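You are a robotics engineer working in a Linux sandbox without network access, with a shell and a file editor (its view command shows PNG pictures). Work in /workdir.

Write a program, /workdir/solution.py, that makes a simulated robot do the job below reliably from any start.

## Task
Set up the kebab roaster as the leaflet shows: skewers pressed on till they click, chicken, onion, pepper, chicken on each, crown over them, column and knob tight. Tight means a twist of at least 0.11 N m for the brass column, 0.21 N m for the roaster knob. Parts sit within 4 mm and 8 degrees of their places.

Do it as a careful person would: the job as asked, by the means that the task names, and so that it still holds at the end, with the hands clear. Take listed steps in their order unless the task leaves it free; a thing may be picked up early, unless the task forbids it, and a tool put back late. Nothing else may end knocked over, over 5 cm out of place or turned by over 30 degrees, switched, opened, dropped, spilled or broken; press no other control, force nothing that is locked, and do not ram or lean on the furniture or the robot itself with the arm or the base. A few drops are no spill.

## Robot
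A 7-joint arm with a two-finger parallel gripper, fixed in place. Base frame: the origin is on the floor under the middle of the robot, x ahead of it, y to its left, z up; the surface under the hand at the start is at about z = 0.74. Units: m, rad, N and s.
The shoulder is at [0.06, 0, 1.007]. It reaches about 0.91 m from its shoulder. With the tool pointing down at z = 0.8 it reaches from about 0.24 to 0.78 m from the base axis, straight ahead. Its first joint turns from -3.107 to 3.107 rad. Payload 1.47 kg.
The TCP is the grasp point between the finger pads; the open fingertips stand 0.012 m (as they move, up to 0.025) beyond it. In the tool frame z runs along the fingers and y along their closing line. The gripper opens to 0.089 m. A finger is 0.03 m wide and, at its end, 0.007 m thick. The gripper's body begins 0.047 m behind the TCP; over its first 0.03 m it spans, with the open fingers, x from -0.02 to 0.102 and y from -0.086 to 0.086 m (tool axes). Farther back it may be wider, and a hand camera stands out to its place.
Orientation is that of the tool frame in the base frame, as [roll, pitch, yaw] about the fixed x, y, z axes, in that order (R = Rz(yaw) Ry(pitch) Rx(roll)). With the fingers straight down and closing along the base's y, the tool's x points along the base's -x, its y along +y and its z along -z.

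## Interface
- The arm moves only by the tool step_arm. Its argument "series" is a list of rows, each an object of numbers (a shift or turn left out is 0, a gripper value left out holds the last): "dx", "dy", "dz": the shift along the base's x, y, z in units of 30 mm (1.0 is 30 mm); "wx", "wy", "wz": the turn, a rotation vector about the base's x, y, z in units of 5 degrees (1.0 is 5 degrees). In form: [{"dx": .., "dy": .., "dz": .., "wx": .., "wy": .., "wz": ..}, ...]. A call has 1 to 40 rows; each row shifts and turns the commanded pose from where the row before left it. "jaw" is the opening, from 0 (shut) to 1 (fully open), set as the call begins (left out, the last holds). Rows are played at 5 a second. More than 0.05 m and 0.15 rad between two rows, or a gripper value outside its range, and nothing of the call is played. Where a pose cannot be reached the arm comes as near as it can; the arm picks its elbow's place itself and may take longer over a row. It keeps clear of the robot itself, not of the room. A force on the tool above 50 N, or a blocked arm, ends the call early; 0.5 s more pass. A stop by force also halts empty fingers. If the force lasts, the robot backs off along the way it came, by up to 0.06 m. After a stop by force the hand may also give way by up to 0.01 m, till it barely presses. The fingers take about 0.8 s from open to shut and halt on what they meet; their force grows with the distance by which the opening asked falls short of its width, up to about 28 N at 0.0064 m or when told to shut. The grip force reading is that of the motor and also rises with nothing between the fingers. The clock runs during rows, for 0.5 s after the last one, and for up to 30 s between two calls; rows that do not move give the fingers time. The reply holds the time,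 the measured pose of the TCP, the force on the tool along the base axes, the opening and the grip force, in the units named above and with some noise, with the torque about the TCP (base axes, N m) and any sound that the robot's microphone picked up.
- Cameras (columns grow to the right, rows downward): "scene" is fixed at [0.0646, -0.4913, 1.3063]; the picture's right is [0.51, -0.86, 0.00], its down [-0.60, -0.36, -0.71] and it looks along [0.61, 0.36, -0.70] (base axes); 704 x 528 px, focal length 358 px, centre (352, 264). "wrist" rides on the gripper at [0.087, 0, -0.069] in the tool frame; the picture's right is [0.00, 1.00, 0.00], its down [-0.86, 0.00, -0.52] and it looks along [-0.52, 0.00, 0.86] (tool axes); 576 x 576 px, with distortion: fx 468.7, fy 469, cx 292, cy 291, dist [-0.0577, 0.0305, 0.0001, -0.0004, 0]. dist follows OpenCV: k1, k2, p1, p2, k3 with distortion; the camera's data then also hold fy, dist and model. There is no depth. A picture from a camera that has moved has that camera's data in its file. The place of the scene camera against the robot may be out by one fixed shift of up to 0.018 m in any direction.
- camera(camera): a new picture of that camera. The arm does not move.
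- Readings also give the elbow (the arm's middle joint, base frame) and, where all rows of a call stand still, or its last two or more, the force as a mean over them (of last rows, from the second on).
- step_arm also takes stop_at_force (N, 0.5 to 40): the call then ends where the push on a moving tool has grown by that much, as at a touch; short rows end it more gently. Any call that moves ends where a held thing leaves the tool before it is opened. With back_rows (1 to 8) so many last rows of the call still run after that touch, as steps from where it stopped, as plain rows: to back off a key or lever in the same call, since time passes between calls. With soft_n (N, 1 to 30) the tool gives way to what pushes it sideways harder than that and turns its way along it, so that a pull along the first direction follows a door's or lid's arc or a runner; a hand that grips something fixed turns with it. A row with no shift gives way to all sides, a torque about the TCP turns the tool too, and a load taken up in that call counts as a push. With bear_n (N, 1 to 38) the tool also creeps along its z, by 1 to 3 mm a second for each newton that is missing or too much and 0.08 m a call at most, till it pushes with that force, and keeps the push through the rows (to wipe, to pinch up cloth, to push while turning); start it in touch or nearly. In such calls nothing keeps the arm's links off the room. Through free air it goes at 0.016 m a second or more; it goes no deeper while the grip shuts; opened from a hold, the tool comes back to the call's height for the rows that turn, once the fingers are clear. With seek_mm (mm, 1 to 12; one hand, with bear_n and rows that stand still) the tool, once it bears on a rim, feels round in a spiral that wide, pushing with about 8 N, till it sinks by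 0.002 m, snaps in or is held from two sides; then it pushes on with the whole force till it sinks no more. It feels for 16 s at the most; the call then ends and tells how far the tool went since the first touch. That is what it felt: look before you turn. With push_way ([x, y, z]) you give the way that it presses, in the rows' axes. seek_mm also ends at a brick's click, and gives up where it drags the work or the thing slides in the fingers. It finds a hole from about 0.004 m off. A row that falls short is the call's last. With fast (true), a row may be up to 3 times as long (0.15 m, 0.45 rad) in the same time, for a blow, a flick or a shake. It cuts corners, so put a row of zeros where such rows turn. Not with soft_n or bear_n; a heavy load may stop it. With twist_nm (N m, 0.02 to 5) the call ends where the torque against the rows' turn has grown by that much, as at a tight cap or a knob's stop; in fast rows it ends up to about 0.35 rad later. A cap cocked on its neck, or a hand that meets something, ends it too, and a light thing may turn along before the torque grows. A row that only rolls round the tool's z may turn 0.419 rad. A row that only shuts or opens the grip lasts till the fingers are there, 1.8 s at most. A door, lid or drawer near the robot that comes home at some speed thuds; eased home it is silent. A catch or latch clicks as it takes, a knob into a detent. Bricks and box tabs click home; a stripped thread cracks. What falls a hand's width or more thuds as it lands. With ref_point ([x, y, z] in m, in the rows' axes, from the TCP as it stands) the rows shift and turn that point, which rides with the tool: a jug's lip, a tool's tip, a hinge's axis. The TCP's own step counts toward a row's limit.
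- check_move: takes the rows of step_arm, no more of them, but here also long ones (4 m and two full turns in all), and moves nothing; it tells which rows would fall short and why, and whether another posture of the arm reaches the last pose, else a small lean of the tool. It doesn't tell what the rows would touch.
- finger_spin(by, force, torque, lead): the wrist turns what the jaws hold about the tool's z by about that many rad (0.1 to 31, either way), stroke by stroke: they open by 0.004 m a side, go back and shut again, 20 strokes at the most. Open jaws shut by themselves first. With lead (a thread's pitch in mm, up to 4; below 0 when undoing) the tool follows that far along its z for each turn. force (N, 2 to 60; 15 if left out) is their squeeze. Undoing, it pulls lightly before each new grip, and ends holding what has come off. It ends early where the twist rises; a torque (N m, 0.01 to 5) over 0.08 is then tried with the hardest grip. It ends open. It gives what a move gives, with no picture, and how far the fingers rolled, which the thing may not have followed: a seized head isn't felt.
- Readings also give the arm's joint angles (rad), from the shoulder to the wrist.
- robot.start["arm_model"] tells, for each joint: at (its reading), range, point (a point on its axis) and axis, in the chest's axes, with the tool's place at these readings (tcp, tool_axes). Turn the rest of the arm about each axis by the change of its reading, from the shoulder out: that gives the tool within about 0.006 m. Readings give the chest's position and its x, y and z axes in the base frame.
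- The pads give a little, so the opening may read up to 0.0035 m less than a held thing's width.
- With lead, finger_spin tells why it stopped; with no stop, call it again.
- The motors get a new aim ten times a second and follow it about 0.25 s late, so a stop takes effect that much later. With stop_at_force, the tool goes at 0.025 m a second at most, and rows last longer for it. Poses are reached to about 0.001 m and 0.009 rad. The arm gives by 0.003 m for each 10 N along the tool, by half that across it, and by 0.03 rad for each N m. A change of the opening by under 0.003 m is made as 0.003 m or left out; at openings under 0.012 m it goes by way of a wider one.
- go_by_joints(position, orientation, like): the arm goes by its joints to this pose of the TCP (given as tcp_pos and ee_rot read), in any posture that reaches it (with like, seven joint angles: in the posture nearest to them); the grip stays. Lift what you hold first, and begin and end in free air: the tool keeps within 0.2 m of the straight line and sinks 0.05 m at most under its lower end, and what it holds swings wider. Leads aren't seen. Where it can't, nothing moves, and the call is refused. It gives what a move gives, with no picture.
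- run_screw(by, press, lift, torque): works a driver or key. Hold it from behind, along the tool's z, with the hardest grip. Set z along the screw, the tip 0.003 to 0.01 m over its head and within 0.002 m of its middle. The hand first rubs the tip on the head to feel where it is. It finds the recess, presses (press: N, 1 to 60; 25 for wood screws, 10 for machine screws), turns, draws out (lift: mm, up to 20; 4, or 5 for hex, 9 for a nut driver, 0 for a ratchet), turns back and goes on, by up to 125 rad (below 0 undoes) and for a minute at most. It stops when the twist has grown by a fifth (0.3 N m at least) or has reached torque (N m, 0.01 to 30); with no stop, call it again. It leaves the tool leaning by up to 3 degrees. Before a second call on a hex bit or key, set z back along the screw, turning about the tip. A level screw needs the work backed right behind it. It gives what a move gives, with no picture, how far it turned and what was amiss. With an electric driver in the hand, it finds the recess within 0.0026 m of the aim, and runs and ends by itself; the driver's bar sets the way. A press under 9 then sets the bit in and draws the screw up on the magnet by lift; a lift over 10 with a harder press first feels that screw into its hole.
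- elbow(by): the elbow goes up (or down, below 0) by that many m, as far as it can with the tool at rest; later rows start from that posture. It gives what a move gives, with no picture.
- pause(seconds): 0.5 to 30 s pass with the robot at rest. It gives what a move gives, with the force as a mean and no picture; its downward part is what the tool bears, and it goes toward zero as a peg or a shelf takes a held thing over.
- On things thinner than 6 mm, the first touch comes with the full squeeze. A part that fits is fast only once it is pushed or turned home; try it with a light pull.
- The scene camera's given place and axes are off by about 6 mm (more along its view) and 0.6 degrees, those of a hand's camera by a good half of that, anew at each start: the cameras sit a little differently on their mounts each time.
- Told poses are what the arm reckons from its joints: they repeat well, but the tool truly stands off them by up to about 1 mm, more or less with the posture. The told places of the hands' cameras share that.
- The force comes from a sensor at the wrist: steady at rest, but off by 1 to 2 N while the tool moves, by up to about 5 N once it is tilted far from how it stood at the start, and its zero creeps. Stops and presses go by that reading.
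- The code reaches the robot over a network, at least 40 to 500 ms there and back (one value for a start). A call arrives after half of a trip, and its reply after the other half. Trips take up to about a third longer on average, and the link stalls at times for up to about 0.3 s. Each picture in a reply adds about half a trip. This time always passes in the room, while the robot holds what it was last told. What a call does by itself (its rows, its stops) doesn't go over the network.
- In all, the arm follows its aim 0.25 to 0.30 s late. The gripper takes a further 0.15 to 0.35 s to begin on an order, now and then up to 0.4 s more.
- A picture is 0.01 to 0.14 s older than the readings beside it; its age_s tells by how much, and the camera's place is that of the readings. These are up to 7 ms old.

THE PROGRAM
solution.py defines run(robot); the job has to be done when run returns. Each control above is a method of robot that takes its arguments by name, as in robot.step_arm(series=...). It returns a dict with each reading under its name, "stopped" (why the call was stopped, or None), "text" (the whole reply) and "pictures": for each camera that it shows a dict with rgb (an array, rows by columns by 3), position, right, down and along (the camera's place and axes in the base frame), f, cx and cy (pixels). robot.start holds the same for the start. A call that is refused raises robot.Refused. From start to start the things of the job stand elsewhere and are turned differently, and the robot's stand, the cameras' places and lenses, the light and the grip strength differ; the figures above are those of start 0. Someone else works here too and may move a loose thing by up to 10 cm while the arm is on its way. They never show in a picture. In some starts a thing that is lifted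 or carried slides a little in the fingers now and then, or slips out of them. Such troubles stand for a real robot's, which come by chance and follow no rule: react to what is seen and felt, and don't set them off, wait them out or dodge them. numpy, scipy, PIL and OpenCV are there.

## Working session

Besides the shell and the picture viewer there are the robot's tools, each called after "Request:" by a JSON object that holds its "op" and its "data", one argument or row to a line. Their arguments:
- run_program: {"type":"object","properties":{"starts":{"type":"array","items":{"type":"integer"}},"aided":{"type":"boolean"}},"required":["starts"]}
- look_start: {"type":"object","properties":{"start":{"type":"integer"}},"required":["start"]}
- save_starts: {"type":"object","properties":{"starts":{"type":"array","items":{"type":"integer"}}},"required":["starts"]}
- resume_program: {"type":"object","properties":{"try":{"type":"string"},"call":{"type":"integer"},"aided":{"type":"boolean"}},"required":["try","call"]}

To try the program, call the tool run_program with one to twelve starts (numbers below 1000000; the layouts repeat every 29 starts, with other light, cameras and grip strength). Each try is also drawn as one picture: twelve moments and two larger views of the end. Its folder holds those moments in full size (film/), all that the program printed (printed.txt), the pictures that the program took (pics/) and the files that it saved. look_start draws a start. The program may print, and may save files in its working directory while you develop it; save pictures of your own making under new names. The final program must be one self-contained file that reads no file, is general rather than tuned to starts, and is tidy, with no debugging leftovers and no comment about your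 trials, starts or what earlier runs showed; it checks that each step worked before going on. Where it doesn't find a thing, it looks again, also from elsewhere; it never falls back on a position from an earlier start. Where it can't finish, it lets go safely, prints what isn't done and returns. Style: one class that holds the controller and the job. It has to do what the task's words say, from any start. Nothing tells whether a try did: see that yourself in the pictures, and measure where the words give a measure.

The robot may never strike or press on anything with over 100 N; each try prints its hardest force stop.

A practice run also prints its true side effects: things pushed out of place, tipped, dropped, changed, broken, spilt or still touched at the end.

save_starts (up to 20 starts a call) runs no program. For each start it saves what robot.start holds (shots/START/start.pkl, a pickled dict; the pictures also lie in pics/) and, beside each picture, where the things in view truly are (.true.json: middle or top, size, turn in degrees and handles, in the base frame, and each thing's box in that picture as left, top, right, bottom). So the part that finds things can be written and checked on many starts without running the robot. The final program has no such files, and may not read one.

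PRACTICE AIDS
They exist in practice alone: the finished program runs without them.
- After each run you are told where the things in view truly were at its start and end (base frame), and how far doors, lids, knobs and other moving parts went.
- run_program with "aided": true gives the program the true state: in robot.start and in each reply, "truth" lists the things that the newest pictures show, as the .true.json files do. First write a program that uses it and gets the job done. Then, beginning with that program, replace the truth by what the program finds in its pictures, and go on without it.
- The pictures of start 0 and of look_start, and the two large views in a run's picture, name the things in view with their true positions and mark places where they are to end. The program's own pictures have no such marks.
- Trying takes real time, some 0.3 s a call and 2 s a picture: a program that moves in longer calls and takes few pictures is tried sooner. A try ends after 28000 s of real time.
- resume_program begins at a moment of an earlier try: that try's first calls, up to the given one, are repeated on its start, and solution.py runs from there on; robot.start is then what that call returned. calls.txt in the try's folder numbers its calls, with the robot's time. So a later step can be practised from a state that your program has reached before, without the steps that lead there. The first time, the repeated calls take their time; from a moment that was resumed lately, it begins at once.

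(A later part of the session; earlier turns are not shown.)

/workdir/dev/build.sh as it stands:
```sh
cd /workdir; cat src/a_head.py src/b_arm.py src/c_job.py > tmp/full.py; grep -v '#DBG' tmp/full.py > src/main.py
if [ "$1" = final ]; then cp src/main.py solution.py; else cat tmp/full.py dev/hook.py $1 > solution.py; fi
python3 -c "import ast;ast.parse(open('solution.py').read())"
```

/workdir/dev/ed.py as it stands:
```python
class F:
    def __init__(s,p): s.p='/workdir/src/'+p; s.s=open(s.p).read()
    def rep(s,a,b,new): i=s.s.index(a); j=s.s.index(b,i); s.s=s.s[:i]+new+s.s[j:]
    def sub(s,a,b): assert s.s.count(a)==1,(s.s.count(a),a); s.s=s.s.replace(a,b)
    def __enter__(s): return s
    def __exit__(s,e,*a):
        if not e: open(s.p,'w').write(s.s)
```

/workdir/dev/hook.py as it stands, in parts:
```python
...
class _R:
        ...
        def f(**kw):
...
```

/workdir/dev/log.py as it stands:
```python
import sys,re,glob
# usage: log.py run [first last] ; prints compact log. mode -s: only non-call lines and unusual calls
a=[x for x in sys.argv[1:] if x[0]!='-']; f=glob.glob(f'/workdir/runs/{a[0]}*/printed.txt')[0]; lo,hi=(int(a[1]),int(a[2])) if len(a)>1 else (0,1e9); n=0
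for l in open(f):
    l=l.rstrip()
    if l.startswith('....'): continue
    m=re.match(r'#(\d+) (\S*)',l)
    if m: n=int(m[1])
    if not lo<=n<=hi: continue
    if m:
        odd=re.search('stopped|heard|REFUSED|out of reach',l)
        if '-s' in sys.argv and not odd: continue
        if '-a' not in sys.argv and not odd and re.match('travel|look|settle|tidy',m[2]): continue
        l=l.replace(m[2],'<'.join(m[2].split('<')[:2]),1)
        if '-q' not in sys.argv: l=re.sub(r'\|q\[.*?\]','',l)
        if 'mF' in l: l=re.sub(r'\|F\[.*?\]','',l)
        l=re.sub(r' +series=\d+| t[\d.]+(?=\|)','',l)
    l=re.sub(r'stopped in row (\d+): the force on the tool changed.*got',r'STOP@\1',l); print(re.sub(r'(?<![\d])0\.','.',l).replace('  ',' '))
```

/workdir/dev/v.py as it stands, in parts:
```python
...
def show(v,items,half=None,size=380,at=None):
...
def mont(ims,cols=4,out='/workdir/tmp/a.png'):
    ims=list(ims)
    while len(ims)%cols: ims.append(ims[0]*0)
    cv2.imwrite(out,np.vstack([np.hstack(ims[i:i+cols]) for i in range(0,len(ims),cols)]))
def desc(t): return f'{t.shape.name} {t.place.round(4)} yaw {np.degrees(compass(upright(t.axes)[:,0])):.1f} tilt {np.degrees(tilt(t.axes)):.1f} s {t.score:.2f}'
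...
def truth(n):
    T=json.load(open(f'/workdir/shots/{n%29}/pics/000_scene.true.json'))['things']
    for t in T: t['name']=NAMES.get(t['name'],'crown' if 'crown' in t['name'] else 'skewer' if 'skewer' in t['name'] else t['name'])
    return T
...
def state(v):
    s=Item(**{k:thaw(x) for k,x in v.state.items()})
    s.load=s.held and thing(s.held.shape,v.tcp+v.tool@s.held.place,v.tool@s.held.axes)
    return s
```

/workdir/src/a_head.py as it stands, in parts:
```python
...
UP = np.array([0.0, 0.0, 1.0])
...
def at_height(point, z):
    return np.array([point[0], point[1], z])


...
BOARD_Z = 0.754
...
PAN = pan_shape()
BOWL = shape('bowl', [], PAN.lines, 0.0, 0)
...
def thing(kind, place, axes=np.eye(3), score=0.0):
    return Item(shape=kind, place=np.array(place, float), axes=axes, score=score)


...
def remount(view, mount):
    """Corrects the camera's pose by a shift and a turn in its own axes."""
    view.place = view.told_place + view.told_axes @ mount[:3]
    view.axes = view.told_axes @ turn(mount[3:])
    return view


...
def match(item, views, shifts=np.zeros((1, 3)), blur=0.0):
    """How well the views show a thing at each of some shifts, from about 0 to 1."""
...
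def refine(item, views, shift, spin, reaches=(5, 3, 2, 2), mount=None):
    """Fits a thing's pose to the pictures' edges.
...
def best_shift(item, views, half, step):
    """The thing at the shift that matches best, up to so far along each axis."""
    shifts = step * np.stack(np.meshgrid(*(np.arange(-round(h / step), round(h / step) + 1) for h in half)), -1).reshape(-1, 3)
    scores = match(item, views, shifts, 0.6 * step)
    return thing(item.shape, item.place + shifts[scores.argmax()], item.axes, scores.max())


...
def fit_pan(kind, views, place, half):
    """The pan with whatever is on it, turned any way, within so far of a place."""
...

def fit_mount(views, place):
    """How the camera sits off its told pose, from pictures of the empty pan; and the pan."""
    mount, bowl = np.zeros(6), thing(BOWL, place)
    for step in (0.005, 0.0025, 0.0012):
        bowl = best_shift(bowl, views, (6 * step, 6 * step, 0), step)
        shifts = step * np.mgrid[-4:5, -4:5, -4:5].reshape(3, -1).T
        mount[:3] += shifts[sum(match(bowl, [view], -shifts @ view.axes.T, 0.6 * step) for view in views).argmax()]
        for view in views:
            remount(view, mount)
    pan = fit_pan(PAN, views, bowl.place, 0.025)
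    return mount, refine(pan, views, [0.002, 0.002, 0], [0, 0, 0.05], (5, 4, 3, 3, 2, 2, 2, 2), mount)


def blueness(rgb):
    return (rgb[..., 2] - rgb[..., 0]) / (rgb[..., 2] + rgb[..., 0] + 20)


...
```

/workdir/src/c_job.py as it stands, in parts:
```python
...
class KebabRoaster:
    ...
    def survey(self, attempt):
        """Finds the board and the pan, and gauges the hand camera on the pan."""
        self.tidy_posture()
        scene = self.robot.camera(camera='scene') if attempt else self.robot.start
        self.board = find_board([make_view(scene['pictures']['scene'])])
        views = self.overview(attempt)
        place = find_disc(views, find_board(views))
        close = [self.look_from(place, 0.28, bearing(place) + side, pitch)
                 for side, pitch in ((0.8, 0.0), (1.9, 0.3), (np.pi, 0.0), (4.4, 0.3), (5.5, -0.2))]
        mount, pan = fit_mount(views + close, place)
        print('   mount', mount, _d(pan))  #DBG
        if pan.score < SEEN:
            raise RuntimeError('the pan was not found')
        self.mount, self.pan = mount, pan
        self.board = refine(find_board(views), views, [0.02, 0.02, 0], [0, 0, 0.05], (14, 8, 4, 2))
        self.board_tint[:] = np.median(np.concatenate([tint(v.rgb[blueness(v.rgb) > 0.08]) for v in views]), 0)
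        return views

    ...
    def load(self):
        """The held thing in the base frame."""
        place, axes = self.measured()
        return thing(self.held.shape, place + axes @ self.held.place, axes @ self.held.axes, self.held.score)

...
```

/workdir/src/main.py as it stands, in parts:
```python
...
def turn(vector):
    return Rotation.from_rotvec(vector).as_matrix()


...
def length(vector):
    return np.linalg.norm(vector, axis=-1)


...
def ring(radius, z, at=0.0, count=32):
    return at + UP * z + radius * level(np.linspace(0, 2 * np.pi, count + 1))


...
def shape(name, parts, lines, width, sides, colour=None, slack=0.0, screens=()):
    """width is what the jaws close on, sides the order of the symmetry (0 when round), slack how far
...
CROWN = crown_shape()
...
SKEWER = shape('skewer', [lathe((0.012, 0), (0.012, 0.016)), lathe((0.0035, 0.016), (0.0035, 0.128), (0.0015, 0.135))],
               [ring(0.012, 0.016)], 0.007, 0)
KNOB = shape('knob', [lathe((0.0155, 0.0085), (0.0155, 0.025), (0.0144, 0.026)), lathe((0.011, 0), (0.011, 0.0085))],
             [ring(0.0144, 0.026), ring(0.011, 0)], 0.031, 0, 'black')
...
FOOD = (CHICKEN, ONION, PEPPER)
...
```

View /workdir/tmp/a.png

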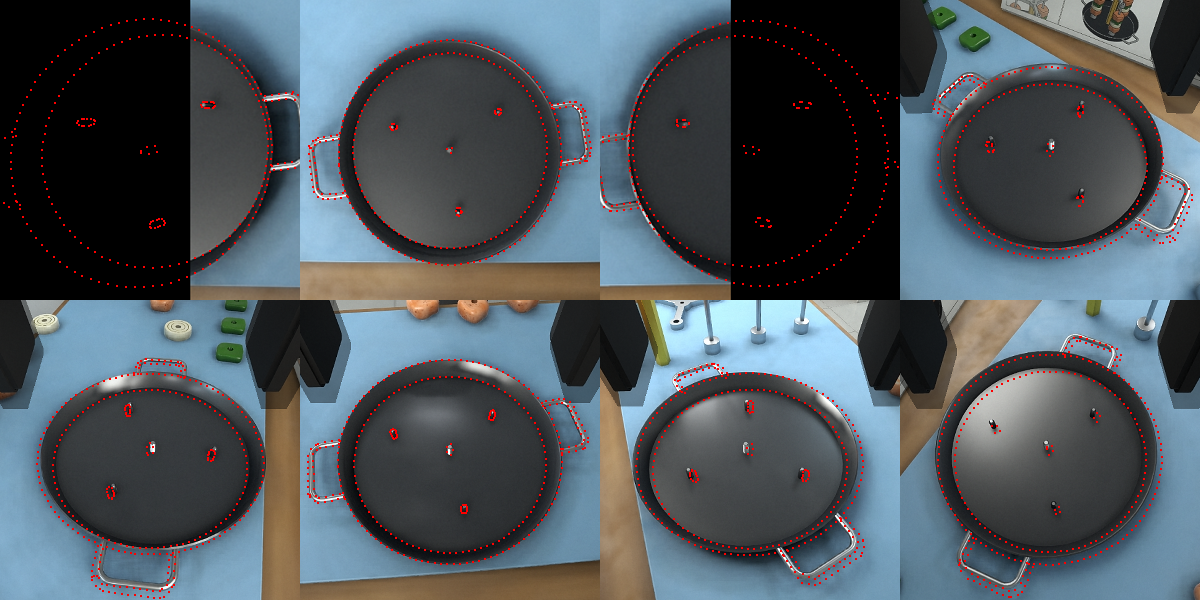

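```bash
cd /workdir/dev && python3 - <<'E'
from ed import F
with F('a_head.py') as f:
    f.rep("def fit_mount","def blueness",'''def fit_mount(far, close, place):
    """How the camera sits off its told pose, from far and close pictures of the empty pan; and the pan.

    The pan's score is that of the close picture that fits worst.
    """
    seen = [refine(best_shift(thing(BOWL, place), [view], (0.04, 0.04, 0), 0.003), [view], 0.01, 0, (9, 6, 4, 2)).place
            for view in close]
    rates = np.concatenate([np.hstack([np.eye(3)[:, :2], -view.axes]) for view in close])
    solved = np.linalg.lstsq(rates, np.ravel(seen - UP * BOARD_Z), rcond=None)[0]
    mount = np.append(solved[2:], np.zeros(3))
    views = [remount(view, mount) for view in far + close]
    pan = fit_pan(PAN, views, at_height(solved, BOARD_Z), 0.025)
    pan = refine(pan, views, [0.002, 0.002, 0], [0, 0, 0.05], (7, 5, 4, 3, 3, 2, 2, 2, 2), mount)
    pan.score = min(match(pan, [view])[0] for view in close)
    return mount, pan


''')
with F('c_job.py') as f:
    f.sub("fit_mount(views + close, place)","fit_mount(views, close, place)")
E
cd ..; sh dev/build.sh; cd dev; cat > t.py <<'E'
from v import *
import os
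for run in sorted(os.listdir('../runs')):
    if run[:3] not in ('009','011'): continue
    V=load(run,range(0,29))[:9]; s=state(V[-1]); W=V[:8]
    for v in W: remount(v,np.zeros(6))
    T=truth(int(run.split('start')[1]))
    m,p=fit_mount(W[:3],W[3:],s.pan.place+[0.01,-0.01,0])
    print(run,(1000*m).round(1),(1000*(m-V[-1].mount)).round(1),round(p.score,2),(1000*(p.place-T[0]['centre']))[:2].round(1))
E
time python3 t.py
```

```text
009_start58 [ 0.5 -0.9  0.9 -4.2  3.3 -0.8] [-0.  0.  0.  0.  0. -0.] 0.47 [-0.2 -0.1]
009_start63 [-1.7 -0.4  7.6 -1.4 -1.  -3.8] [ 0.  0. -0.  0. -0.  0.] 0.42 [-0.5 -0.9]
009_start66 [-1.4 -3.1 -6.4 -1.3 -4.9  0.3] [-0. -0. -0. -0.  0. -0.] 0.45 [-1.2  0.9]
009_start75 [ 2.6  3.4  3.  -4.3  0.7 -0.5] [-0.  -0.  -0.  -0.   0.1 -0. ] 0.4 [ 0. -0.]
011_start104 [-2.3 -3.5 -1.   7.8  1.1  4.8] [-0.6 -3.5 -1.9  0.2 -0.8  0. ] 0.47 [-0.3  0.2]
011_start106 [-1.2 -1.1  2.9 -0.4  1.5 -1.5] [ 0. -0. -0. -0. -0. -0.] 0.46 [-0.7 -0.1]
011_start108 [-1.4  1.5 -4.6  3.  -0.4  5.5] [ 0. -0.  0.  0. -0. -0.] 0.48 [0.8 0.2]
011_start87 [ 3.   0.   4.2 -7.9 -2.2  1.3] [ 0.  0. -0.  0. -0.  0.] 0.46 [ 0.2 -1. ]
011_start91 [-1.8 -0.1  3.5  0.3  2.4  0.9] [-0. -0.  0. -0. -0.  0.] 0.51 [-0.5  0.4]
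011_start92 [-0.3 -0.8 -1.9  6.2  4.  -1.5] [ 0.  -0.  -0.  -0.1 -0.1 -0. ] 0.45 [-0.3 -1.2]
011_start93 [-2.3  1.4  4.2 -1.4  2.7 -4. ] [-0.  0. -0.  0.  0. -0.] 0.46 [0.6 0.1]
011_start95 [ -1.4   4.8  -2.3 -11.6   3.3   6. ] [ 0. -0. -0. -0. -0. -0.] 0.47 [1.3 0. ]
real	1m0.289s
user	1m4.751s
sys	0m0.415s
```

```bash
cd /workdir; python3 dev/log.py 011_start106 292 372 | grep -v stock | cut -c1-170 | head -60
```

```text
#292 rise<let_go|[.4387,.0226,.8843]|F[-.7,.5,-.6]|T[-.09,-.07,.0]|gap.0488|gf.0
  pan [.2029 .1147] [.0032] .47
  CONFIRM pepper [-.1 -.2 1. ] .43
STEP pepper [ .0563 -.0325 .0574] real 1013
  examine moved 1 pepper [.5782 .3304 .754 ] yaw 3 tilt .0 s .76 | pepper [.5779 .33  .7534] yaw 93 tilt 2.8 s .78
  choose .88 [.578 .33 .78 3.185 .  .053]
  again [.7971 .4823] .62
#301 rise<lower stop_at_force=8|[.5782,.3302,.7809]|F[-1.0,.6,.0]|T[-.09,-.12,.01]|gap.0536|gf.1
#302 set_gap<grasp jaw=.0|[.5784,.3303,.7818]|mF[-.91,.5,.72]|T[-.09,-.14,.02]|gap.032|gf27.7
#303 rise<lift stop_at_force=7|[.5777,.3304,.8111]|F[-.8,.7,-.5]|T[-.11,-.09,.01]|gap.032|gf28.3
  held [ .6 . 27.8] [ .1 -. ] .00 | still [ .9 -.5 28.1] [ .2 -. ] .49 | slid [-4.3 .2 31.7] [ 7.5 -3.9] .52
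  choose .67 [ .44 -.088 .854 1.047 -.004 .051]
  held [ .9 -.5 28.1] [ .2 -. ] .49 | still [ 1. -.4 28.2] [ .3 -. ] .50 | slid [-13.8 -.2 39.8] [14.9 .4] .59 SLID
  pan [.8136 .1743] [-.0007] .43
  choose .01 [ .439 -.092 .868 1.047 -.259 .051]
  held [-13.8 -.2 39.8] [14.9 .4] .59 | still [-13.7  .1 39.7] [14.9 .5] .59 | slid [-18.  .3 43.7] [16.5 -1.3] .60
  pan [-.2159 -.6399] [-.0005] .51
#310 rise<lower stop_at_force=5|[.4391,-.0928,.9241]|F[-.7,.5,.2]|T[-.11,-.06,.05]|gap.032|gf28.0
#311 rise<lower stop_at_force=8|[.4392,-.0926,.924]|F[-1.0,1.0,.3]|T[-.09,-.09,.06]|gap.032|gf27.4|STOP@2
#312 set_gap<let_go jaw=.519|[.4392,-.0926,.924]|mF[-.81,.73,.06]|T[-.11,-.07,.05]|gap.0461|gf.0
#313 rise<let_go|[.4388,-.0929,.9542]|F[-.3,.8,-.5]|T[-.14,-.03,.04]|gap.0461|gf.0
  pan [.1966 1.1382] [.0003] .49
  CONFIRM pepper [ .1 -. -7.1] .12
  pan [-.0298 -.7147] [.0026] .47
  CONFIRM pepper [ . -.1 -6.7] .11
  pan [ .0172 -.5852] [-.0014] .44
  CONFIRM pepper [-. -. -6.6] .11
Setback with the pepper: it is not seen in its place.
#322 rise<free_hand|[.5244,-.1602,.9894]|F[-.7,.6,.0]|T[-.1,-.05,.0]|gap.0884|gf.1
  pan [-.4737 -.486 ] [.0002] .44
  CONFIRM pepper [ .1 -. -5.5] .12
  pan [-.3287 .6567] [.0003] .45
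  CONFIRM pepper [ .1 -.1 -6.1] .11
  pan [ .7084 -.2144] [-.0017] .45
  CONFIRM pepper [-. -.1 -6.3] .1
  pan [-.9604 .3961] [.0013] .54
  examine moved 2 pepper [ .3751 -.1861 .754 ] yaw 45 tilt .0 s .74 | pepper [ .3728 -.1848 .7538] yaw 42 tilt 12.9 s .76
  choose .88 [ .375 -.186 .78  2.351 .   .053]
  again [ .7454 -.4814] .67
#343 rise<lower stop_at_force=8|[.3756,-.1862,.7801]|F[-.6,.6,.0]|T[-.11,-.06,.01]|gap.0536|gf.0
#344 set_gap<grasp jaw=.0|[.3758,-.1864,.7805]|mF[-.97,.71,1.27]|T[-.15,-.1,.01]|gap.034|gf25.0
#345 rise<lift stop_at_force=7|[.3755,-.1863,.8099]|F[-.7,.7,-.2]|T[-.13,-.07,.0]|gap.034|gf25.1
  held [ .2 -. 26.5] [-.1 .2] .00 | still [ .2 -.4 27.4] [-.2 .2] .58 | slid [-6.7 -.1 33.4] [ 3.6 -.7] .67 SLID
  choose .65 [ .437 -.093 .854 1.047 -.063 .051]
  held [-6.7 -.1 33.4] [ 3.6 -.7] .67 | still [-6.5 .5 33.3] [ 3.6 -.7] .63 | slid [-9.2 .6 35.4] [ 5.9 -1.3] .63
  pan [.9311 .34 ] [-.0021] .46
#350 rise<lower stop_at_force=5|[.4389,-.0929,.9208]|F[-.8,.4,.0]|T[-.08,-.09,.02]|gap.034|gf24.6|STOP@9
#351 rise<lower stop_at_force=8|[.4389,-.0929,.9207]|F[-.8,.5,-.1]|T[-.1,-.09,.02]|gap.034|gf24.7|STOP@3
#352 set_gap<let_go jaw=.541|[.4389,-.0929,.9207]|mF[-.79,.52,-.27]|T[-.1,-.09,.02]|gap.0481|gf.1
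#353 rise<let_go|[.4386,-.093,.951]|F[-.7,.6,-.5]|T[-.12,-.07,.0]|gap.0481|gf.1
  pan [-.0143 .9308] [.0014] .48
  CONFIRM pepper [ . -. -7.3] .12
  pan [ .3069 -.9829] [.0009] .48
  CONFIRM pepper [-.1 -. -6.5] .1
  pan [-.1031 -.7059] [-.0011] .45
  CONFIRM pepper [-.1 -.1 -5.9] .11
Setback with the pepper: it is not seen in its place.
#360 rise<free_hand|[.5237,-.16,.9895]|F[-.6,.5,-.2]|T[-.08,-.05,-.01]|gap.0887|gf.1
  pan [-.2864 1.291 ] [-.0001] .47
  CONFIRM pepper [ . -. -7.] .12
```

```bash
cd /workdir; python3 dev/log.py 011_start108 | awk '/examine.*chicken \[ ?\.15[56]/{p=1} p{print} /CONFIRM/{if(p) exit}' | cut -c1-170; for s in 106 108 87 91 92 93 95 104; do echo -n "$s: "; python3 dev/log.py 011_start$s | awk '/^STEP/{k=substr($2,1,2)} /set_gap<grasp/{ if (k=="ch"||k=="on"||k=="pe") {match($0,/\|gap[.0-9]*/); g=substr($0,RSTART+4,RLENGTH-4); match($0,/gf[.0-9]*/); printf "%s%.1f/%d ",k,g*1000,substr($0,RSTART+2,RLENGTH-2)}}'; echo; done; ls runs/011_start108 | grep -v pkl
```

```text
106: ch35.6/27 ch35.6/27 ch35.6/27 on40.9/27 on40.3/27 on40.0/26 pe34.4/28 pe34.4/26 pe32.0/27 pe34.0/25 pe32.0/27 ch35.6/27 ch39.2/26 ch35.6/27 
108: ch33.3/27 ch38.3/26 ch38.0/25 on39.3/27 on39.3/27 on40.3/27 pe33.7/25 pe34.0/24 pe34.7/27 ch34.0/28 ch38.3/26 ch39.3/27 
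87: ch34.8/28 ch39.1/27 ch39.1/27 on41.2/27 on40.5/27 on40.5/27 on40.9/26 pe35.2/28 pe35.2/27 pe35.5/27 pe34.0/24 ch39.1/27 ch35.5/27 ch39.1/28 ch39.1/27 
91: ch39.2/27 ch35.6/27 ch39.2/26 on39.7/28 on40.8/27 on39.2/27 on40.5/27 pe35.6/27 pe35.6/26 pe35.6/27 ch35.6/26 ch41.3/28 ch39.2/27 ch35.6/28 
92: ch35.7/27 ch34.9/25 ch38.4/26 ch35.3/27 ch38.9/26 ch41.2/28 on41.2/27 on40.7/28 on39.7/27 on41.2/27 pe35.3/27 pe35.7/27 pe35.7/27 ch39.3/27 ch39.3/26 ch35.7/27 ch39.3/27 ch37.6/27 ch39.3/26 
93: ch35.3/28 ch34.3/27 ch35.6/28 on39.3/27 on40.3/27 on40.9/26 on40.9/27 pe34.3/27 pe34.7/27 pe35.3/27 
95: ch35.5/27 ch39.3/26 ch35.5/26 on40.8/26 on39.3/27 on40.0/26 pe35.2/27 pe34.5/26 pe35.2/27 pe35.2/27 ch35.5/27 ch39.3/27 ch39.3/26 
104: ch35.5/27 ch35.2/27 ch35.5/27 on40.5/27 on40.8/27 on40.8/27 pe35.2/27 pe35.2/27 pe35.5/27 pe0.0/22 pe34.3/25 
calls.txt
film
film.png
pics
printed.txt
solution.py
```

```bash
cd /workdir; python3 dev/log.py 011_start108 130 330 | grep -E 'examine|set_gap<grasp|stop_at_force=[58]|choose' | cut -c1-125 | head -34
```

```text
  examine moved 1 chicken [.2189 .6222 .754 ] yaw 126 tilt .0 s .81 | chicken [.2187 .6223 .7539] yaw 126 tilt .8 s .80
  choose .3 [.219 .622 .78 5.345 .  .054]
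#145 rise<lower stop_at_force=8|[.2194,.6215,.7807]|F[-.1,.4,.2]|T[-.08,-.02,.02]|gap.0548|gf.1
#146 set_gap<grasp jaw=.0|[.2194,.6217,.7807]|mF[.03,.24,.4]|T[-.09,.01,.02]|gap.0333|gf27.9
  choose .63 [.239 .448 .854 5.585 .002 .052]
#152 rise<lower stop_at_force=5|[.2392,.4485,.9094]|F[.1,.3,-.1]|T[-.04,.01,.0]|gap.0327|gf27.9
#153 rise<lower stop_at_force=8|[.2388,.4486,.8537]|F[-.1,-.1,.0]|T[.01,-.02,.01]|gap.0323|gf27.3
  examine moved 1 chicken [.157 .5285 .754 ] yaw 120 tilt .0 s .80 | chicken [.157 .5276 .754 ] yaw 120 tilt 2.6 s .81
  choose .29 [.157 .528 .78 3.671 .  .057]
#166 rise<lower stop_at_force=8|[.1567,.5278,.7791]|F[-.3,.0,.1]|T[.0,-.04,.02]|gap.0568|gf.1
#167 set_gap<grasp jaw=.0|[.1568,.5281,.7801]|mF[-.21,-.07,.23]|T[.01,-.03,.02]|gap.0383|gf26.2
  choose .87 [ .275 .343 .854 1.92 -.006 .052]
#173 rise<lower stop_at_force=5|[.2746,.3428,.9083]|F[.0,.0,.0]|T[-.01,.0,.02]|gap.038|gf26.3
#174 rise<lower stop_at_force=8|[.2744,.3429,.8528]|F[-.2,.2,-.1]|T[-.04,-.02,.02]|gap.038|gf25.6
  examine moved 1 chicken [.1493 .6951 .754 ] yaw 6 tilt .0 s .79 | chicken [.1503 .6952 .7546] yaw 6 tilt 2.9 s .80
  choose .3 [.149 .695 .78 4.822 .  .057]
#185 rise<lower stop_at_force=8|[.1498,.6952,.7796]|F[.0,.1,.1]|T[-.01,.0,.01]|gap.0568|gf.0
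#186 set_gap<grasp jaw=.0|[.1494,.6952,.7806]|mF[-.14,.09,.34]|T[-.01,-.04,.02]|gap.038|gf25.3
  choose .64 [ .349 .427 .854 3.491 -.002 .052]
#192 rise<lower stop_at_force=5|[.3479,.4268,.9079]|F[-.1,.0,.1]|T[-.01,.0,.01]|gap.038|gf25.6
#193 rise<lower stop_at_force=8|[.3482,.4261,.8537]|F[-.1,.2,-.2]|T[-.04,.0,.02]|gap.038|gf25.4
  examine moved 1 onion [.5308 .4723 .754 ] yaw -1 tilt .0 s .81 | onion [.5308 .4723 .7537] yaw -4 tilt .2 s .82
  choose .7 [.531 .472 .779 5.047 .  .059]
#204 rise<lower stop_at_force=8|[.5302,.4729,.779]|F[-.2,-.1,.6]|T[-.01,-.03,.02]|gap.0601|gf.1
#205 set_gap<grasp jaw=.0|[.5304,.4726,.7797]|mF[-.42,-.04,1.37]|T[-.03,-.03,.02]|gap.0393|gf27.9
  choose .62 [ .239 .448 .854 5.585 -.002 .057]
#211 rise<lower stop_at_force=5|[.2393,.4482,.908]|F[-.1,.0,.1]|T[.01,-.01,.02]|gap.0393|gf27.0
#212 rise<lower stop_at_force=8|[.2385,.448,.8519]|F[-.5,.0,.3]|T[-.01,-.08,.03]|gap.0393|gf27.8
  examine moved 1 onion [.0968 .7431 .754 ] yaw -2 tilt .0 s .87 | onion [.0968 .7428 .7539] yaw -2 tilt 1.3 s .88
  choose 1.39 [ .096 .742 .781 3.987 -.15  .059]
#225 rise<lower stop_at_force=8|[.0959,.7417,.7819]|F[-.1,.0,.9]|T[-.01,-.01,.01]|gap.0601|gf.0
#226 set_gap<grasp jaw=.0|[.0959,.7418,.7824]|mF[-.19,-.01,.51]|T[-.03,-.02,.01]|gap.0393|gf27.1
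  choose 1.13 [ .274 .344 .854 2.094 -.155 .057]
#232 rise<lower stop_at_force=5|[.2733,.3443,.9108]|F[-.6,.0,.0]|T[-.04,-.06,.02]|gap.0393|gf27.3
```

```bash
cd /workdir/dev; cat >> v.py <<'E'
def tv(v): return Item(**{**vars(v),'place':(v.place-v.tcp)@v.tool,'axes':v.tool.T@v.axes,'valid':np.ones_like(v.valid),'maps':{}})
def label(im,t): cv2.putText(im,str(t),(3,14),0,0.5,(0,255,255),1); return im
E
cat > t.py <<'E'
from v import *
ims=[]
for st,ns in ((87,[441,465,467,249,283]),(91,[243,354,373,419,421]),(92,[139,141]),(93,[353,355]),(106,[304,306]),(95,[311,401,403,436,473])):
  for v in load(f'011_start{st}',ns):
    s=state(v)
    if s.held: ims.append(label(show(tv(v),[s.held],0.042,size=250,at=s.held.place),(st,v.n)))
mont(ims,7)
E
python3 t.py
```

```text
(no output)
```

View /workdir/tmp/a.png

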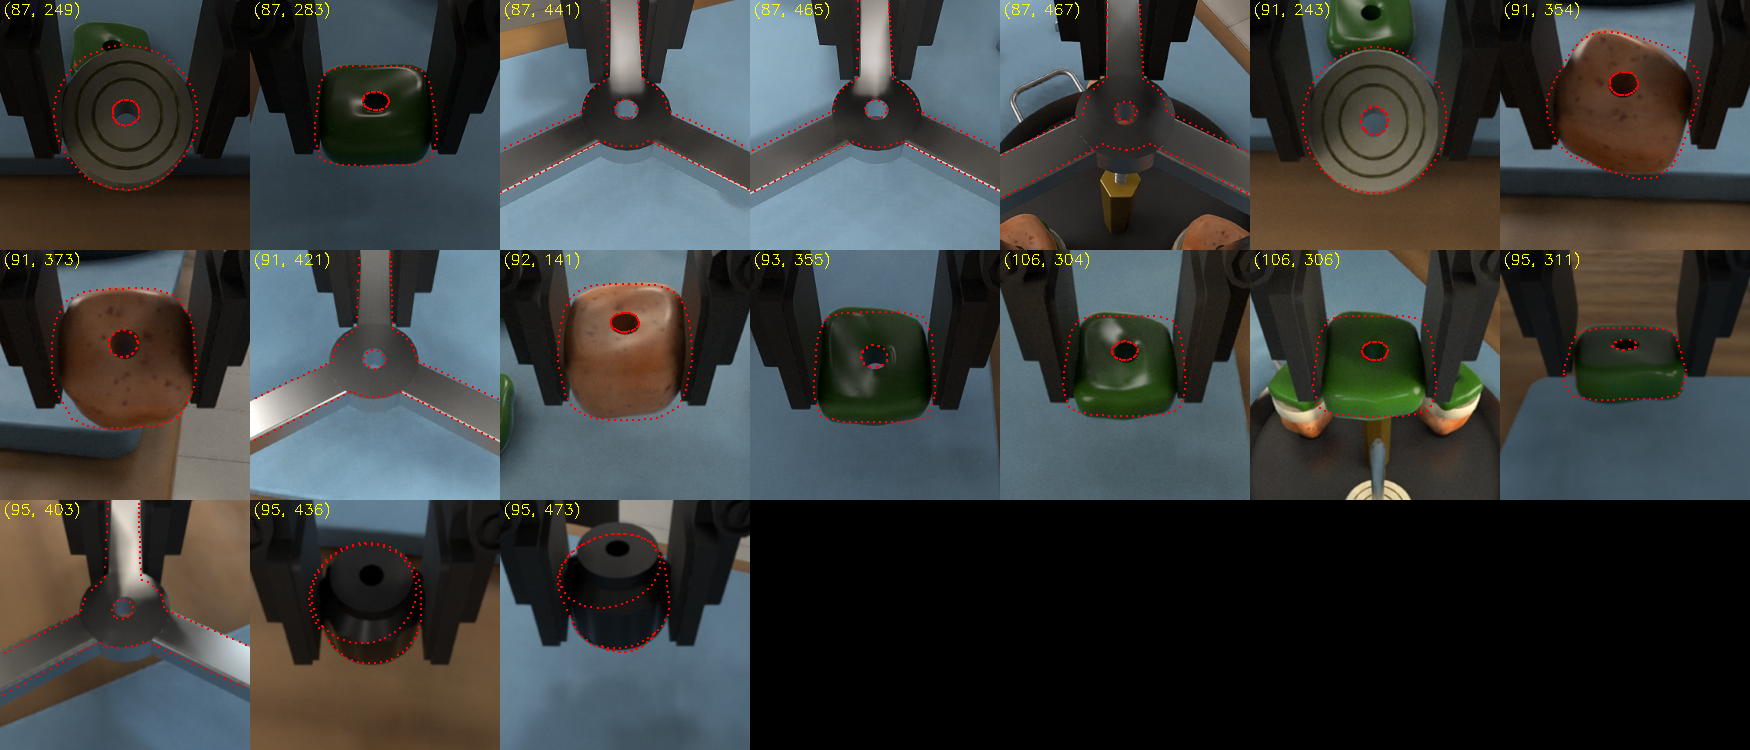

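```bash
cd /workdir/dev; cat > t.py <<'E'
from v import *
for st in (106,108,87,91,92,93,95,104):
  out=f'{st}: '; ref=None
  for v in load(f'011_start{st}'):
    s=state(v)
    if not s.held: continue
    k=s.held.shape; t=tv(v)
    pt={'column':0.116,'skewer':0.016,'crown':0.01,'knob':0.026}.get(k.name,k.height)
    if s.held.score==0:
        h0=s.held; out+=' '+k.name[:2]
    if k in FOOD:
        H=shape('hole',[],[ring(0.004,k.height)],0,0)
        a=best_shift(thing(H,h0.place,h0.axes),[t],(0.015,0.004,0),0.0005); a=refine(a,[t],[0.002,0.002,0],0)
    else:
        a=best_shift(h0,[t],(0.015,0.004,0),0.0005); a=refine(a,[t],[0.002,0.002,0],0)
    d=1000*(a.place-h0.place)
    if s.held.score==0: d0=d; out+=f'({d[0]:.1f},{d[1]:.1f}|{a.score:.1f})' if length(d)>1.2 or (k in FOOD and a.score<.6) else ''
    elif length(d-d0)>0.4: out+=f'[#{v.n} {(d-d0)[0]:.1f},{(d-d0)[1]:.1f}|{a.score:.1f}]'; d0=d
  print(out)
E
python3 t.py; cd ..; python3 dev/log.py 011_start93 255 268 -a | cut -c1-150 | tail -9; python3 dev/log.py 011_start95 100 108 -a | cut -c1-150 | tail -8;  python3 dev/log.py 011_start91 371 376 -a | cut -c1-150 | tail -8
```

```text
106:  co[#37 0.5,-0.2|0.5] sk sk[#90 -0.2,-0.3|0.5] sk ch ch[#165 0.4,-0.7|0.8] ch[#185 0.6,0.1|0.6] on on on[#245 0.8,0.2|0.6] pe[#266 -0.4,-0.2|0.8] pe[#287 0.1,-0.6|0.7] pe(0.7,-0.6|0.6)[#308 0.4,0.7|0.5] pe[#348 0.1,0.7|0.6] pe[#386 0.4,0.2|0.5] ch[#405 -0.9,0.5|0.6] ch[#424 -0.5,-0.1|0.8] ch[#448 0.2,0.4|0.6] cr kn[#488 -0.8,0.1|0.4]
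108:  co(-1.6,-0.1|0.5)[#37 1.2,0.1|0.6] sk[#58 -1.1,0.4|0.5] sk[#90 -0.7,-0.4|0.5] sk[#120 1.2,-1.1|0.5] ch ch[#171 -1.0,-0.3|0.6] ch[#190 0.5,-0.2|0.7] on(1.4,0.8|0.7) on[#230 0.1,-0.7|0.6] on[#250 0.9,-0.3|0.6] pe[#269 -0.5,0.1|0.7] pe[#290 -0.5,-0.5|0.4] pe(1.2,0.5|0.4)[#309 -0.5,-0.5|0.5] ch[#328 -0.4,0.2|0.7] ch[#347 -0.8,-0.5|0.6] ch[#366 0.2,-0.8|0.6] cr kn[#413 0.2,0.6|0.4]
87:  co sk[#59 0.4,-0.9|0.4] sk sk[#119 -0.1,0.7|0.4] ch ch(-0.1,-0.4|0.6)[#169 0.7,0.6|0.6] ch(1.5,-0.6|0.6)[#190 -0.7,0.8|0.6] on[#209 0.7,-0.5|0.6] on(0.3,-0.9|0.6)[#230 0.2,0.9|0.6] on(0.2,-0.5|0.4) on[#266 -0.4,0.2|0.5] pe pe pe[#328 0.6,-0.1|0.6] pe[#349 2.3,0.3|0.5] ch ch(-0.1,-0.5|0.6)[#389 0.6,0.5|0.6] ch(1.1,0.0|0.5) ch[#422 -0.4,0.5|0.6] cr cr[#467 0.9,1.0|0.3] cr[#502 -0.4,-0.2|0.3] kn[#527 -3.0,-0.1|0.4]
91:  co[#34 0.4,-0.4|0.6] sk[#59 1.1,0.6|0.5] sk sk ch[#145 0.5,0.4|0.7] ch[#164 0.5,0.5|0.8] ch on[#203 0.2,0.5|0.7] on[#226 -0.4,-0.4|0.8] on(0.9,0.2|0.5) on[#261 -0.4,-0.3|0.8] pe(0.7,-0.0|0.5)[#280 -0.6,-0.0|0.5] pe[#299 0.7,0.2|0.8] pe(-0.2,-0.2|0.6) ch ch[#356 -0.6,-0.0|0.7] ch(-0.1,-0.5|0.5) ch[#402 1.0,0.3|0.8] cr[#423 3.0,-0.3|0.3] kn(-1.5,-0.0|0.3)[#446 1.4,-0.2|0.3]
92:  co[#35 0.6,-0.0|0.6] sk sk[#87 -1.2,-0.1|0.5] sk ch[#143 0.6,0.2|0.6] ch ch[#244 0.6,0.4|0.7] ch ch ch(0.7,-0.1|0.5) on on(-0.0,0.3|0.5) on[#374 -1.1,-0.4|0.7] on(-0.3,0.0|0.5)[#393 1.5,-0.5|0.5] pe[#416 0.4,0.2|0.7] pe[#435 -0.8,-0.6|0.7] pe[#454 0.2,-0.4|0.4] ch[#476 1.2,0.0|0.6] ch[#509 0.4,0.6|0.6] ch[#539 -0.4,0.5|0.6] ch[#571 -0.4,0.3|0.7][#573 -0.4,-0.5|0.7][#575 -0.4,-0.3|0.8] ch(0.3,0.4|0.5) ch cr[#632 -0.7,-0.5|0.3] kn[#658 0.5,0.3|0.4]
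93:  co sk[#69 0.4,0.4|0.5] sk sk ch ch ch[#208 3.8,0.1|0.7] on[#230 -0.5,-0.0|0.6] on[#249 0.5,-0.2|0.7] on(0.3,0.0|0.5) on(-0.1,0.1|0.5) pe pe(1.3,-0.3|0.6)[#336 -1.0,-0.1|0.5] pe(0.5,-0.4|0.3)[#357 5.5,-0.1|0.5]
95:  co(-2.1,-1.0|0.5)[#35 0.9,0.5|0.5] sk sk[#81 0.1,0.5|0.5] sk ch[#159 0.3,0.4|0.8] ch ch on on[#235 -0.3,-0.3|0.7] on[#254 0.4,0.3|0.7] pe pe(0.0,-0.9|0.3)[#292 0.5,0.6|0.3] pe pe ch ch ch[#386 0.4,-0.3|0.8] cr[#405 1.0,-0.5|0.2] kn(-7.3,0.3|0.3)[#438 7.4,-1.5|0.3][#440 -1.0,-0.8|0.2] kn(-9.1,-1.5|0.2)[#475 9.3,0.5|0.2][#477 -5.7,1.3|0.3]
104:  co(1.1,0.5|0.4) sk[#67 0.7,0.2|0.4] sk[#105 0.2,0.7|0.4] sk[#143 -0.6,1.4|0.4] ch(2.2,0.3|0.7)[#198 -0.5,-1.0|0.7] ch(11.8,-0.5|0.4)[#218 0.0,1.6|0.5] ch(5.9,-0.1|0.5)[#239 0.4,-0.4|0.5] on(8.4,0.6|0.6)[#260 -0.1,-0.7|0.6] on(2.0,-0.6|0.7)[#283 0.3,1.0|0.8] on(6.7,0.3|0.6)[#311 -1.6,-0.1|0.7] pe(11.2,-1.1|0.5)[#330 -0.4,-0.1|0.5] pe(11.2,0.7|0.4)[#349 0.9,0.4|0.5][#353 -0.6,-0.8|0.4][#355 1.0,0.4|0.4][#357 -0.3,0.6|0.5] pe(2.4,-0.3|0.7)[#387 0.0,1.2|0.7] pe(2.6,-0.6|0.5)
#263 rise<lower stop_at_force=8|[.1659,.6552,.7758]|F[.5,.7,-.3]|T[-.12,.06,-.05]|gap.0515|gf.1
#264 set_gap<grasp jaw=.0|[.166,.6554,.7765]|mF[.26,.7,-.09]|T[-.11,.05,-.04]|gap.0409|gf26.3
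#265 rise<lift stop_at_force=7|[.1662,.6551,.8066]|F[.4,.6,-.5]|T[-.1,.04,-.03]|gap.0409|gf26.6
#266 look<fetch camera camera=wrist taken
  held [ 2.5 -. 28.2] [8.3 . ] .00 | still [ 2.6 . 28.5] [8.4 . ] .54 | slid [-1.1 .1 31.9] [10.9 . ] .60
  choose .61 [ .507 .321 .853 1.745 -.147 .057]
#267 travel<line_up|[.1635,.6426,.905]|F[.2,.7,-.4]|T[-.12,.04,-.03]|gap.0092|gf2.0|stopped in row 4: the held thing left the tool; the commanded pose
#268 tidy_posture<travel|[.1573,.6047,1.0228]|F[.4,.6,-.2]|T[-.09,.05,-.04]|gap.0|gf22.9
Setback with the onion: it is not between the fingers.
  examine moved 3 skewer [.5699 .4868 .739 ] yaw -3 tilt .0 s .10 | skewer [.511 .5313 .772 ] yaw 15 tilt 103.7 s .37
  choose 5.92 [ .563 .481 .785 -.774 -.6  .023]
#105 travel<grasp jaw=.259|[.5626,.4806,.8146]|mF[-.14,.27,-.58]|T[-.05,.0,.02]|gap.0227|gf.2
#106 look<grasp camera camera=wrist taken
  again [-.1888 1.2224] .28
#107 rise<lower stop_at_force=8|[.5625,.4803,.7849]|F[-.2,-.1,-.2]|T[.02,.0,-.02]|gap.0227|gf.0
#108 set_gap<grasp jaw=.0|[.5624,.4802,.7848]|mF[-.14,-.05,-.23]|T[.02,-.01,-.03]|gap.0|gf22.2
Setback with the skewer: it is not between the fingers.
#372 rise<lift stop_at_force=7|[-.1144,.562,.8056]|F[-.2,1.2,-.3]|T[-.18,-.02,-.06]|gap.0392|gf27.7
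#373 look<fetch camera camera=wrist taken
  held [-2.9 -.1 28. ] [20.2 .4] .00 | still [-2.7 -.4 28. ] [20.3 .1] .56 | slid [-3.4 . 28.1] [22. -1.2] .56
  choose 1.43 [ .197 .352 .856 2.443 -.355 .052]
#374 travel<line_up|[.0112,.5206,.9629]|F[.2,.4,-.5]|T[-.1,.03,-.01]|gap.0173|gf1.6|heard: thud|stopped in row 13: the held thing left the tool; the c
#375 tidy_posture<travel|[.0115,.5206,1.0233]|F[-.1,1.0,-.9]|T[-.15,-.02,-.01]|gap.0|gf20.8
Setback with the chicken: it is not between the fingers.
#376 rise<free_hand|[.0112,.5206,1.0538]|F[.1,.7,-.5]|T[-.11,.01,-.01]|gap.0|gf21.3
```

```bash
cd /workdir/dev; cat >> v.py <<'E'
def cam_in_tool(run):
    V=load(run,range(4,21)); P=np.median([(v.told_place-v.tcp)@v.tool for v in V],0); A=Rotation.from_matrix([v.tool.T@v.told_axes for v in V]).mean().as_matrix(); return P,A
def tv2(v,c): return remount(Item(**{**vars(v),'told_place':c[0],'told_axes':c[1],'valid':np.ones_like(v.valid),'maps':{}}),v.mount)
E
cat > t.py <<'E'
from v import *
ims=[]
for st,ns in ((93,[206,208,355,357]),(87,[347,349,525,527]),(91,[421,423])):
  c=cam_in_tool(f'011_start{st}'); print(c[0],Rotation.from_matrix(c[1]).as_rotvec())
  for v in load(f'011_start{st}',ns):
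    s=state(v); t=tv2(v,c)
    if s.held.score==0: h=refine(s.held,[t],0.0005,(0.005,0.005,0.03),(8,5,3,2))
    ims.append(label(show(t,[h],0.04 if h.shape is not CROWN else .075,size=350,at=h.place),(st,v.n)))
mont(ims[::2]+ims[1::2],5)
E
python3 t.py
```

```text
[ 0.0868  0.0001 -0.0694] [-0.426  -0.4263  1.5289]
[ 0.0868 -0.0001 -0.0694] [-0.4259 -0.4253  1.5287]
[ 0.0866  0.0002 -0.0693] [-0.4255 -0.4263  1.529 ]
```

View /workdir/tmp/a.png

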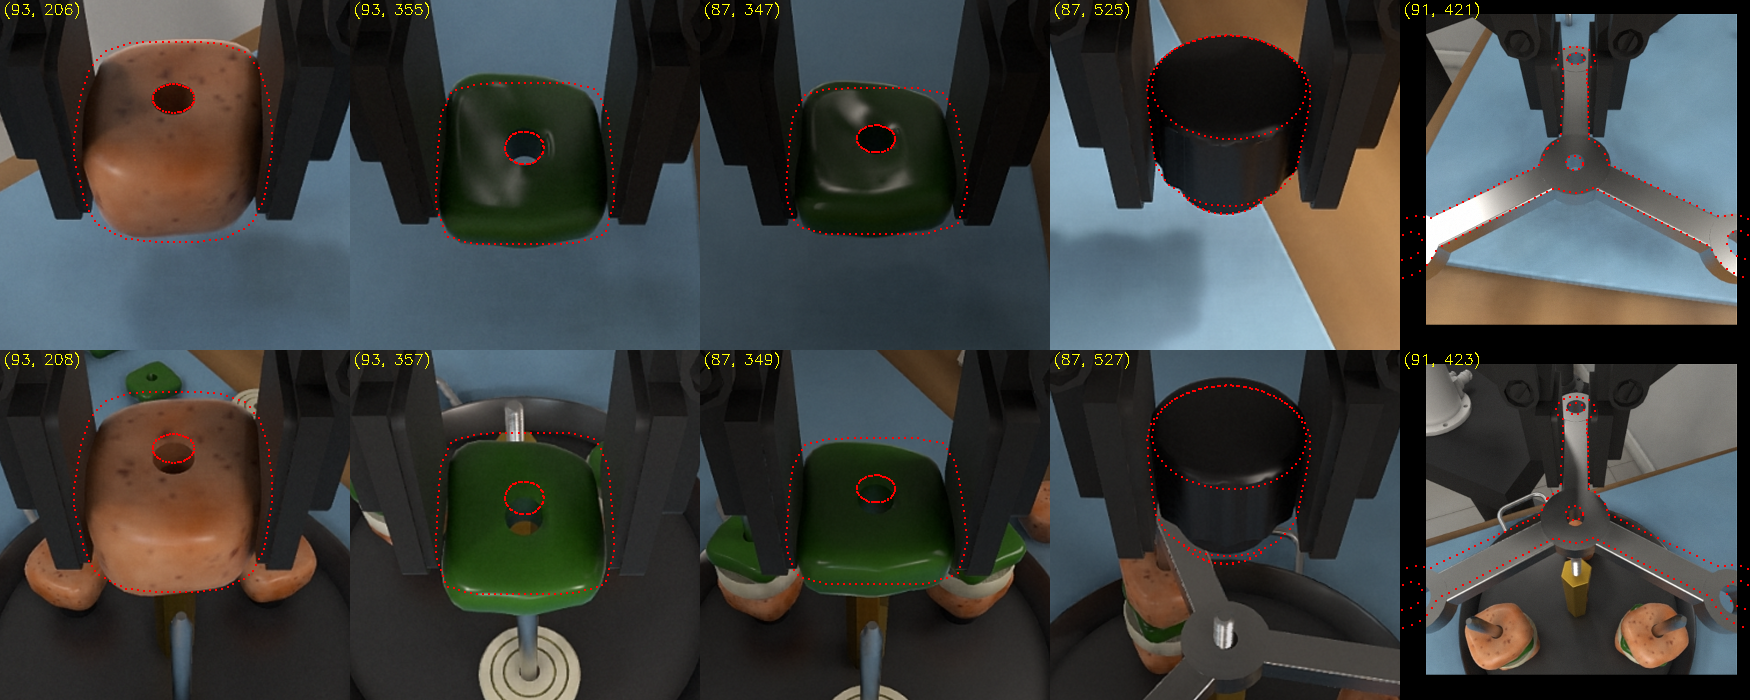

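```bash
cd /workdir
python3 dev/log.py 011_start95 | grep -E 'stock (sk|kn)|examine.*(knob|skewer)|^#.*look<look_from<examine' -n | cut -c1-170 | head -12;  python3 dev/log.py 011_start95 403 475 -a | grep -E 'examine|look<look_from<ex|choose|again|Setb' | cut -c1-150; grep -E '^#(4[0-7].) look<look_from<examine' runs/011_start95/printed.txt | cut -c1-5 | tr '\n' ' '
```

```text
9:  stock knob 1 [.66 .38 .31]
10:  stock skewer 3 [.54 .45 .43 .35 .34]
30:  examine moved 0 skewer [.4609 .2681 .754 ] yaw 5 tilt .0 s .62 | skewer [.4613 .2675 .7547] yaw 6 tilt .7 s .63
53:  examine moved 3 skewer [.5144 .3207 .754 ] yaw 6 tilt .0 s .61 | skewer [.5143 .3204 .7542] yaw 8 tilt .3 s .61
78:  examine moved 3 skewer [.5699 .4868 .739 ] yaw -3 tilt .0 s .10 | skewer [.511 .5313 .772 ] yaw 15 tilt 103.7 s .37
90:  stock knob 1 [.67 .4 .35]
91:  stock skewer 1 [.57 .21 .2 ]
92:  examine moved 1 skewer [.4081 .215 .754 ] yaw -0 tilt .0 s .64 | skewer [.4082 .2149 .7547] yaw 22 tilt .3 s .65
350:  examine moved 5 knob [.7262 .3827 .739 ] yaw -9 tilt .0 s .43 | knob [.7295 .3927 .7432] yaw -1 tilt 41.3 s .56
356:  stock knob 1 [.68 .35 .34]
357:  examine moved 6 knob [.7273 .3825 .739 ] yaw -3 tilt .0 s .60 | knob [.7254 .3821 .7388] yaw 2 tilt 9.9 s .67
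383:  stock knob 1 [.72 .41 .35]
  choose .18 [.385 .483 .897 2.253 .004 .026]
  examine moved 5 knob [.7262 .3827 .739 ] yaw -9 tilt .0 s .43 | knob [.7295 .3927 .7432] yaw -1 tilt 41.3 s .56
  choose .91 [.727 .373 .77 1.466 .65 .047]
  again [-.2425 -.8998] .25
Setback with the knob: it has been moved.
  examine moved 6 knob [.7273 .3825 .739 ] yaw -3 tilt .0 s .60 | knob [.7254 .3821 .7388] yaw 2 tilt 9.9 s .67
  choose 1.24 [ .727 .38  .769 4.045 -.25  .047]
  again [.4498 1.7872] .57
  choose .0 [ .413 .467 .925 4.363 -.22  .045]
  choose 1.32 [ .394 .462 .907 2.443 -.748 .045]
Setback with the knob: it does not sit well between the fingers.
  choose .86 [ .126 .478 .783 3.142 -.745 .046]
  examine moved 3 knob [.1527 .4759 .754 ] yaw 0 tilt .0 s .48 | knob [.1468 .4785 .7501] yaw -8 tilt 10.1 s .58
  choose .03 [.15 .477 .781 4.237 .  .047]
  again [-.8468 1.1381] .33
  choose .0 [.421 .465 .923 3.665 .06 .045]
  choose .0 [ .405 .459 .92  3.665 -.072 .045]
#414  #416  #427  #429  #460  #462  
```

```bash
cd /workdir/dev; cat > t.py <<'E'
from v import *
ims=[]
V=load('011_start95',[4,6,8,24]); s=state(V[-1]); W=[remount(v,V[-1].mount) for v in V[:3]]
S=[i for i in s.loose if i.shape is SKEWER]; print([desc(i) for i in S])
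tr=thing(SKEWER,[.4081,.215,.754]); print([match(tr,[v]).round(2) for v in W],desc(refine(tr,W,0.005,0.1,(4,2))))
ims+=[show(v,[tr],0.08,size=250) for v in W]+[show(W[1],[S[2]],0.08,size=250)]
for ns,p in (([414,416],[.7262,.3827,.752]),([427,429],[.7262,.3827,.752]),([460,462],[.15,.477,.767])):
    V=load('011_start95',ns)
    k=thing(KNOB,p+UP*0.013,turn([np.pi,0,0])); k=refine(best_shift(k,V,(0.01,0.01,0),0.002),V,[0.003,0.003,0],0); print(desc(k))
    ims+=[show(v,[k],0.03,size=250) for v in V]
mont(ims,5)
E
python3 t.py
```

```text
['skewer [0.4604 0.2676 0.7547] yaw -0.5 tilt 0.4 s 0.54', 'skewer [0.5128 0.3212 0.7567] yaw -0.1 tilt 1.0 s 0.45', 'skewer [0.509  0.5314 0.766 ] yaw -1.4 tilt 95.5 s 0.43']
[array([0.]), array([0.03]), array([0.56])] skewer [0.4097 0.2156 0.7586] yaw -0.1 tilt 0.5 s 0.48
knob [0.7294 0.3832 0.765 ] yaw -90.0 tilt 180.0 s 0.48
knob [0.731  0.3815 0.765 ] yaw -90.0 tilt 180.0 s 0.50
knob [0.149  0.4773 0.78  ] yaw -90.0 tilt 180.0 s 0.54
```

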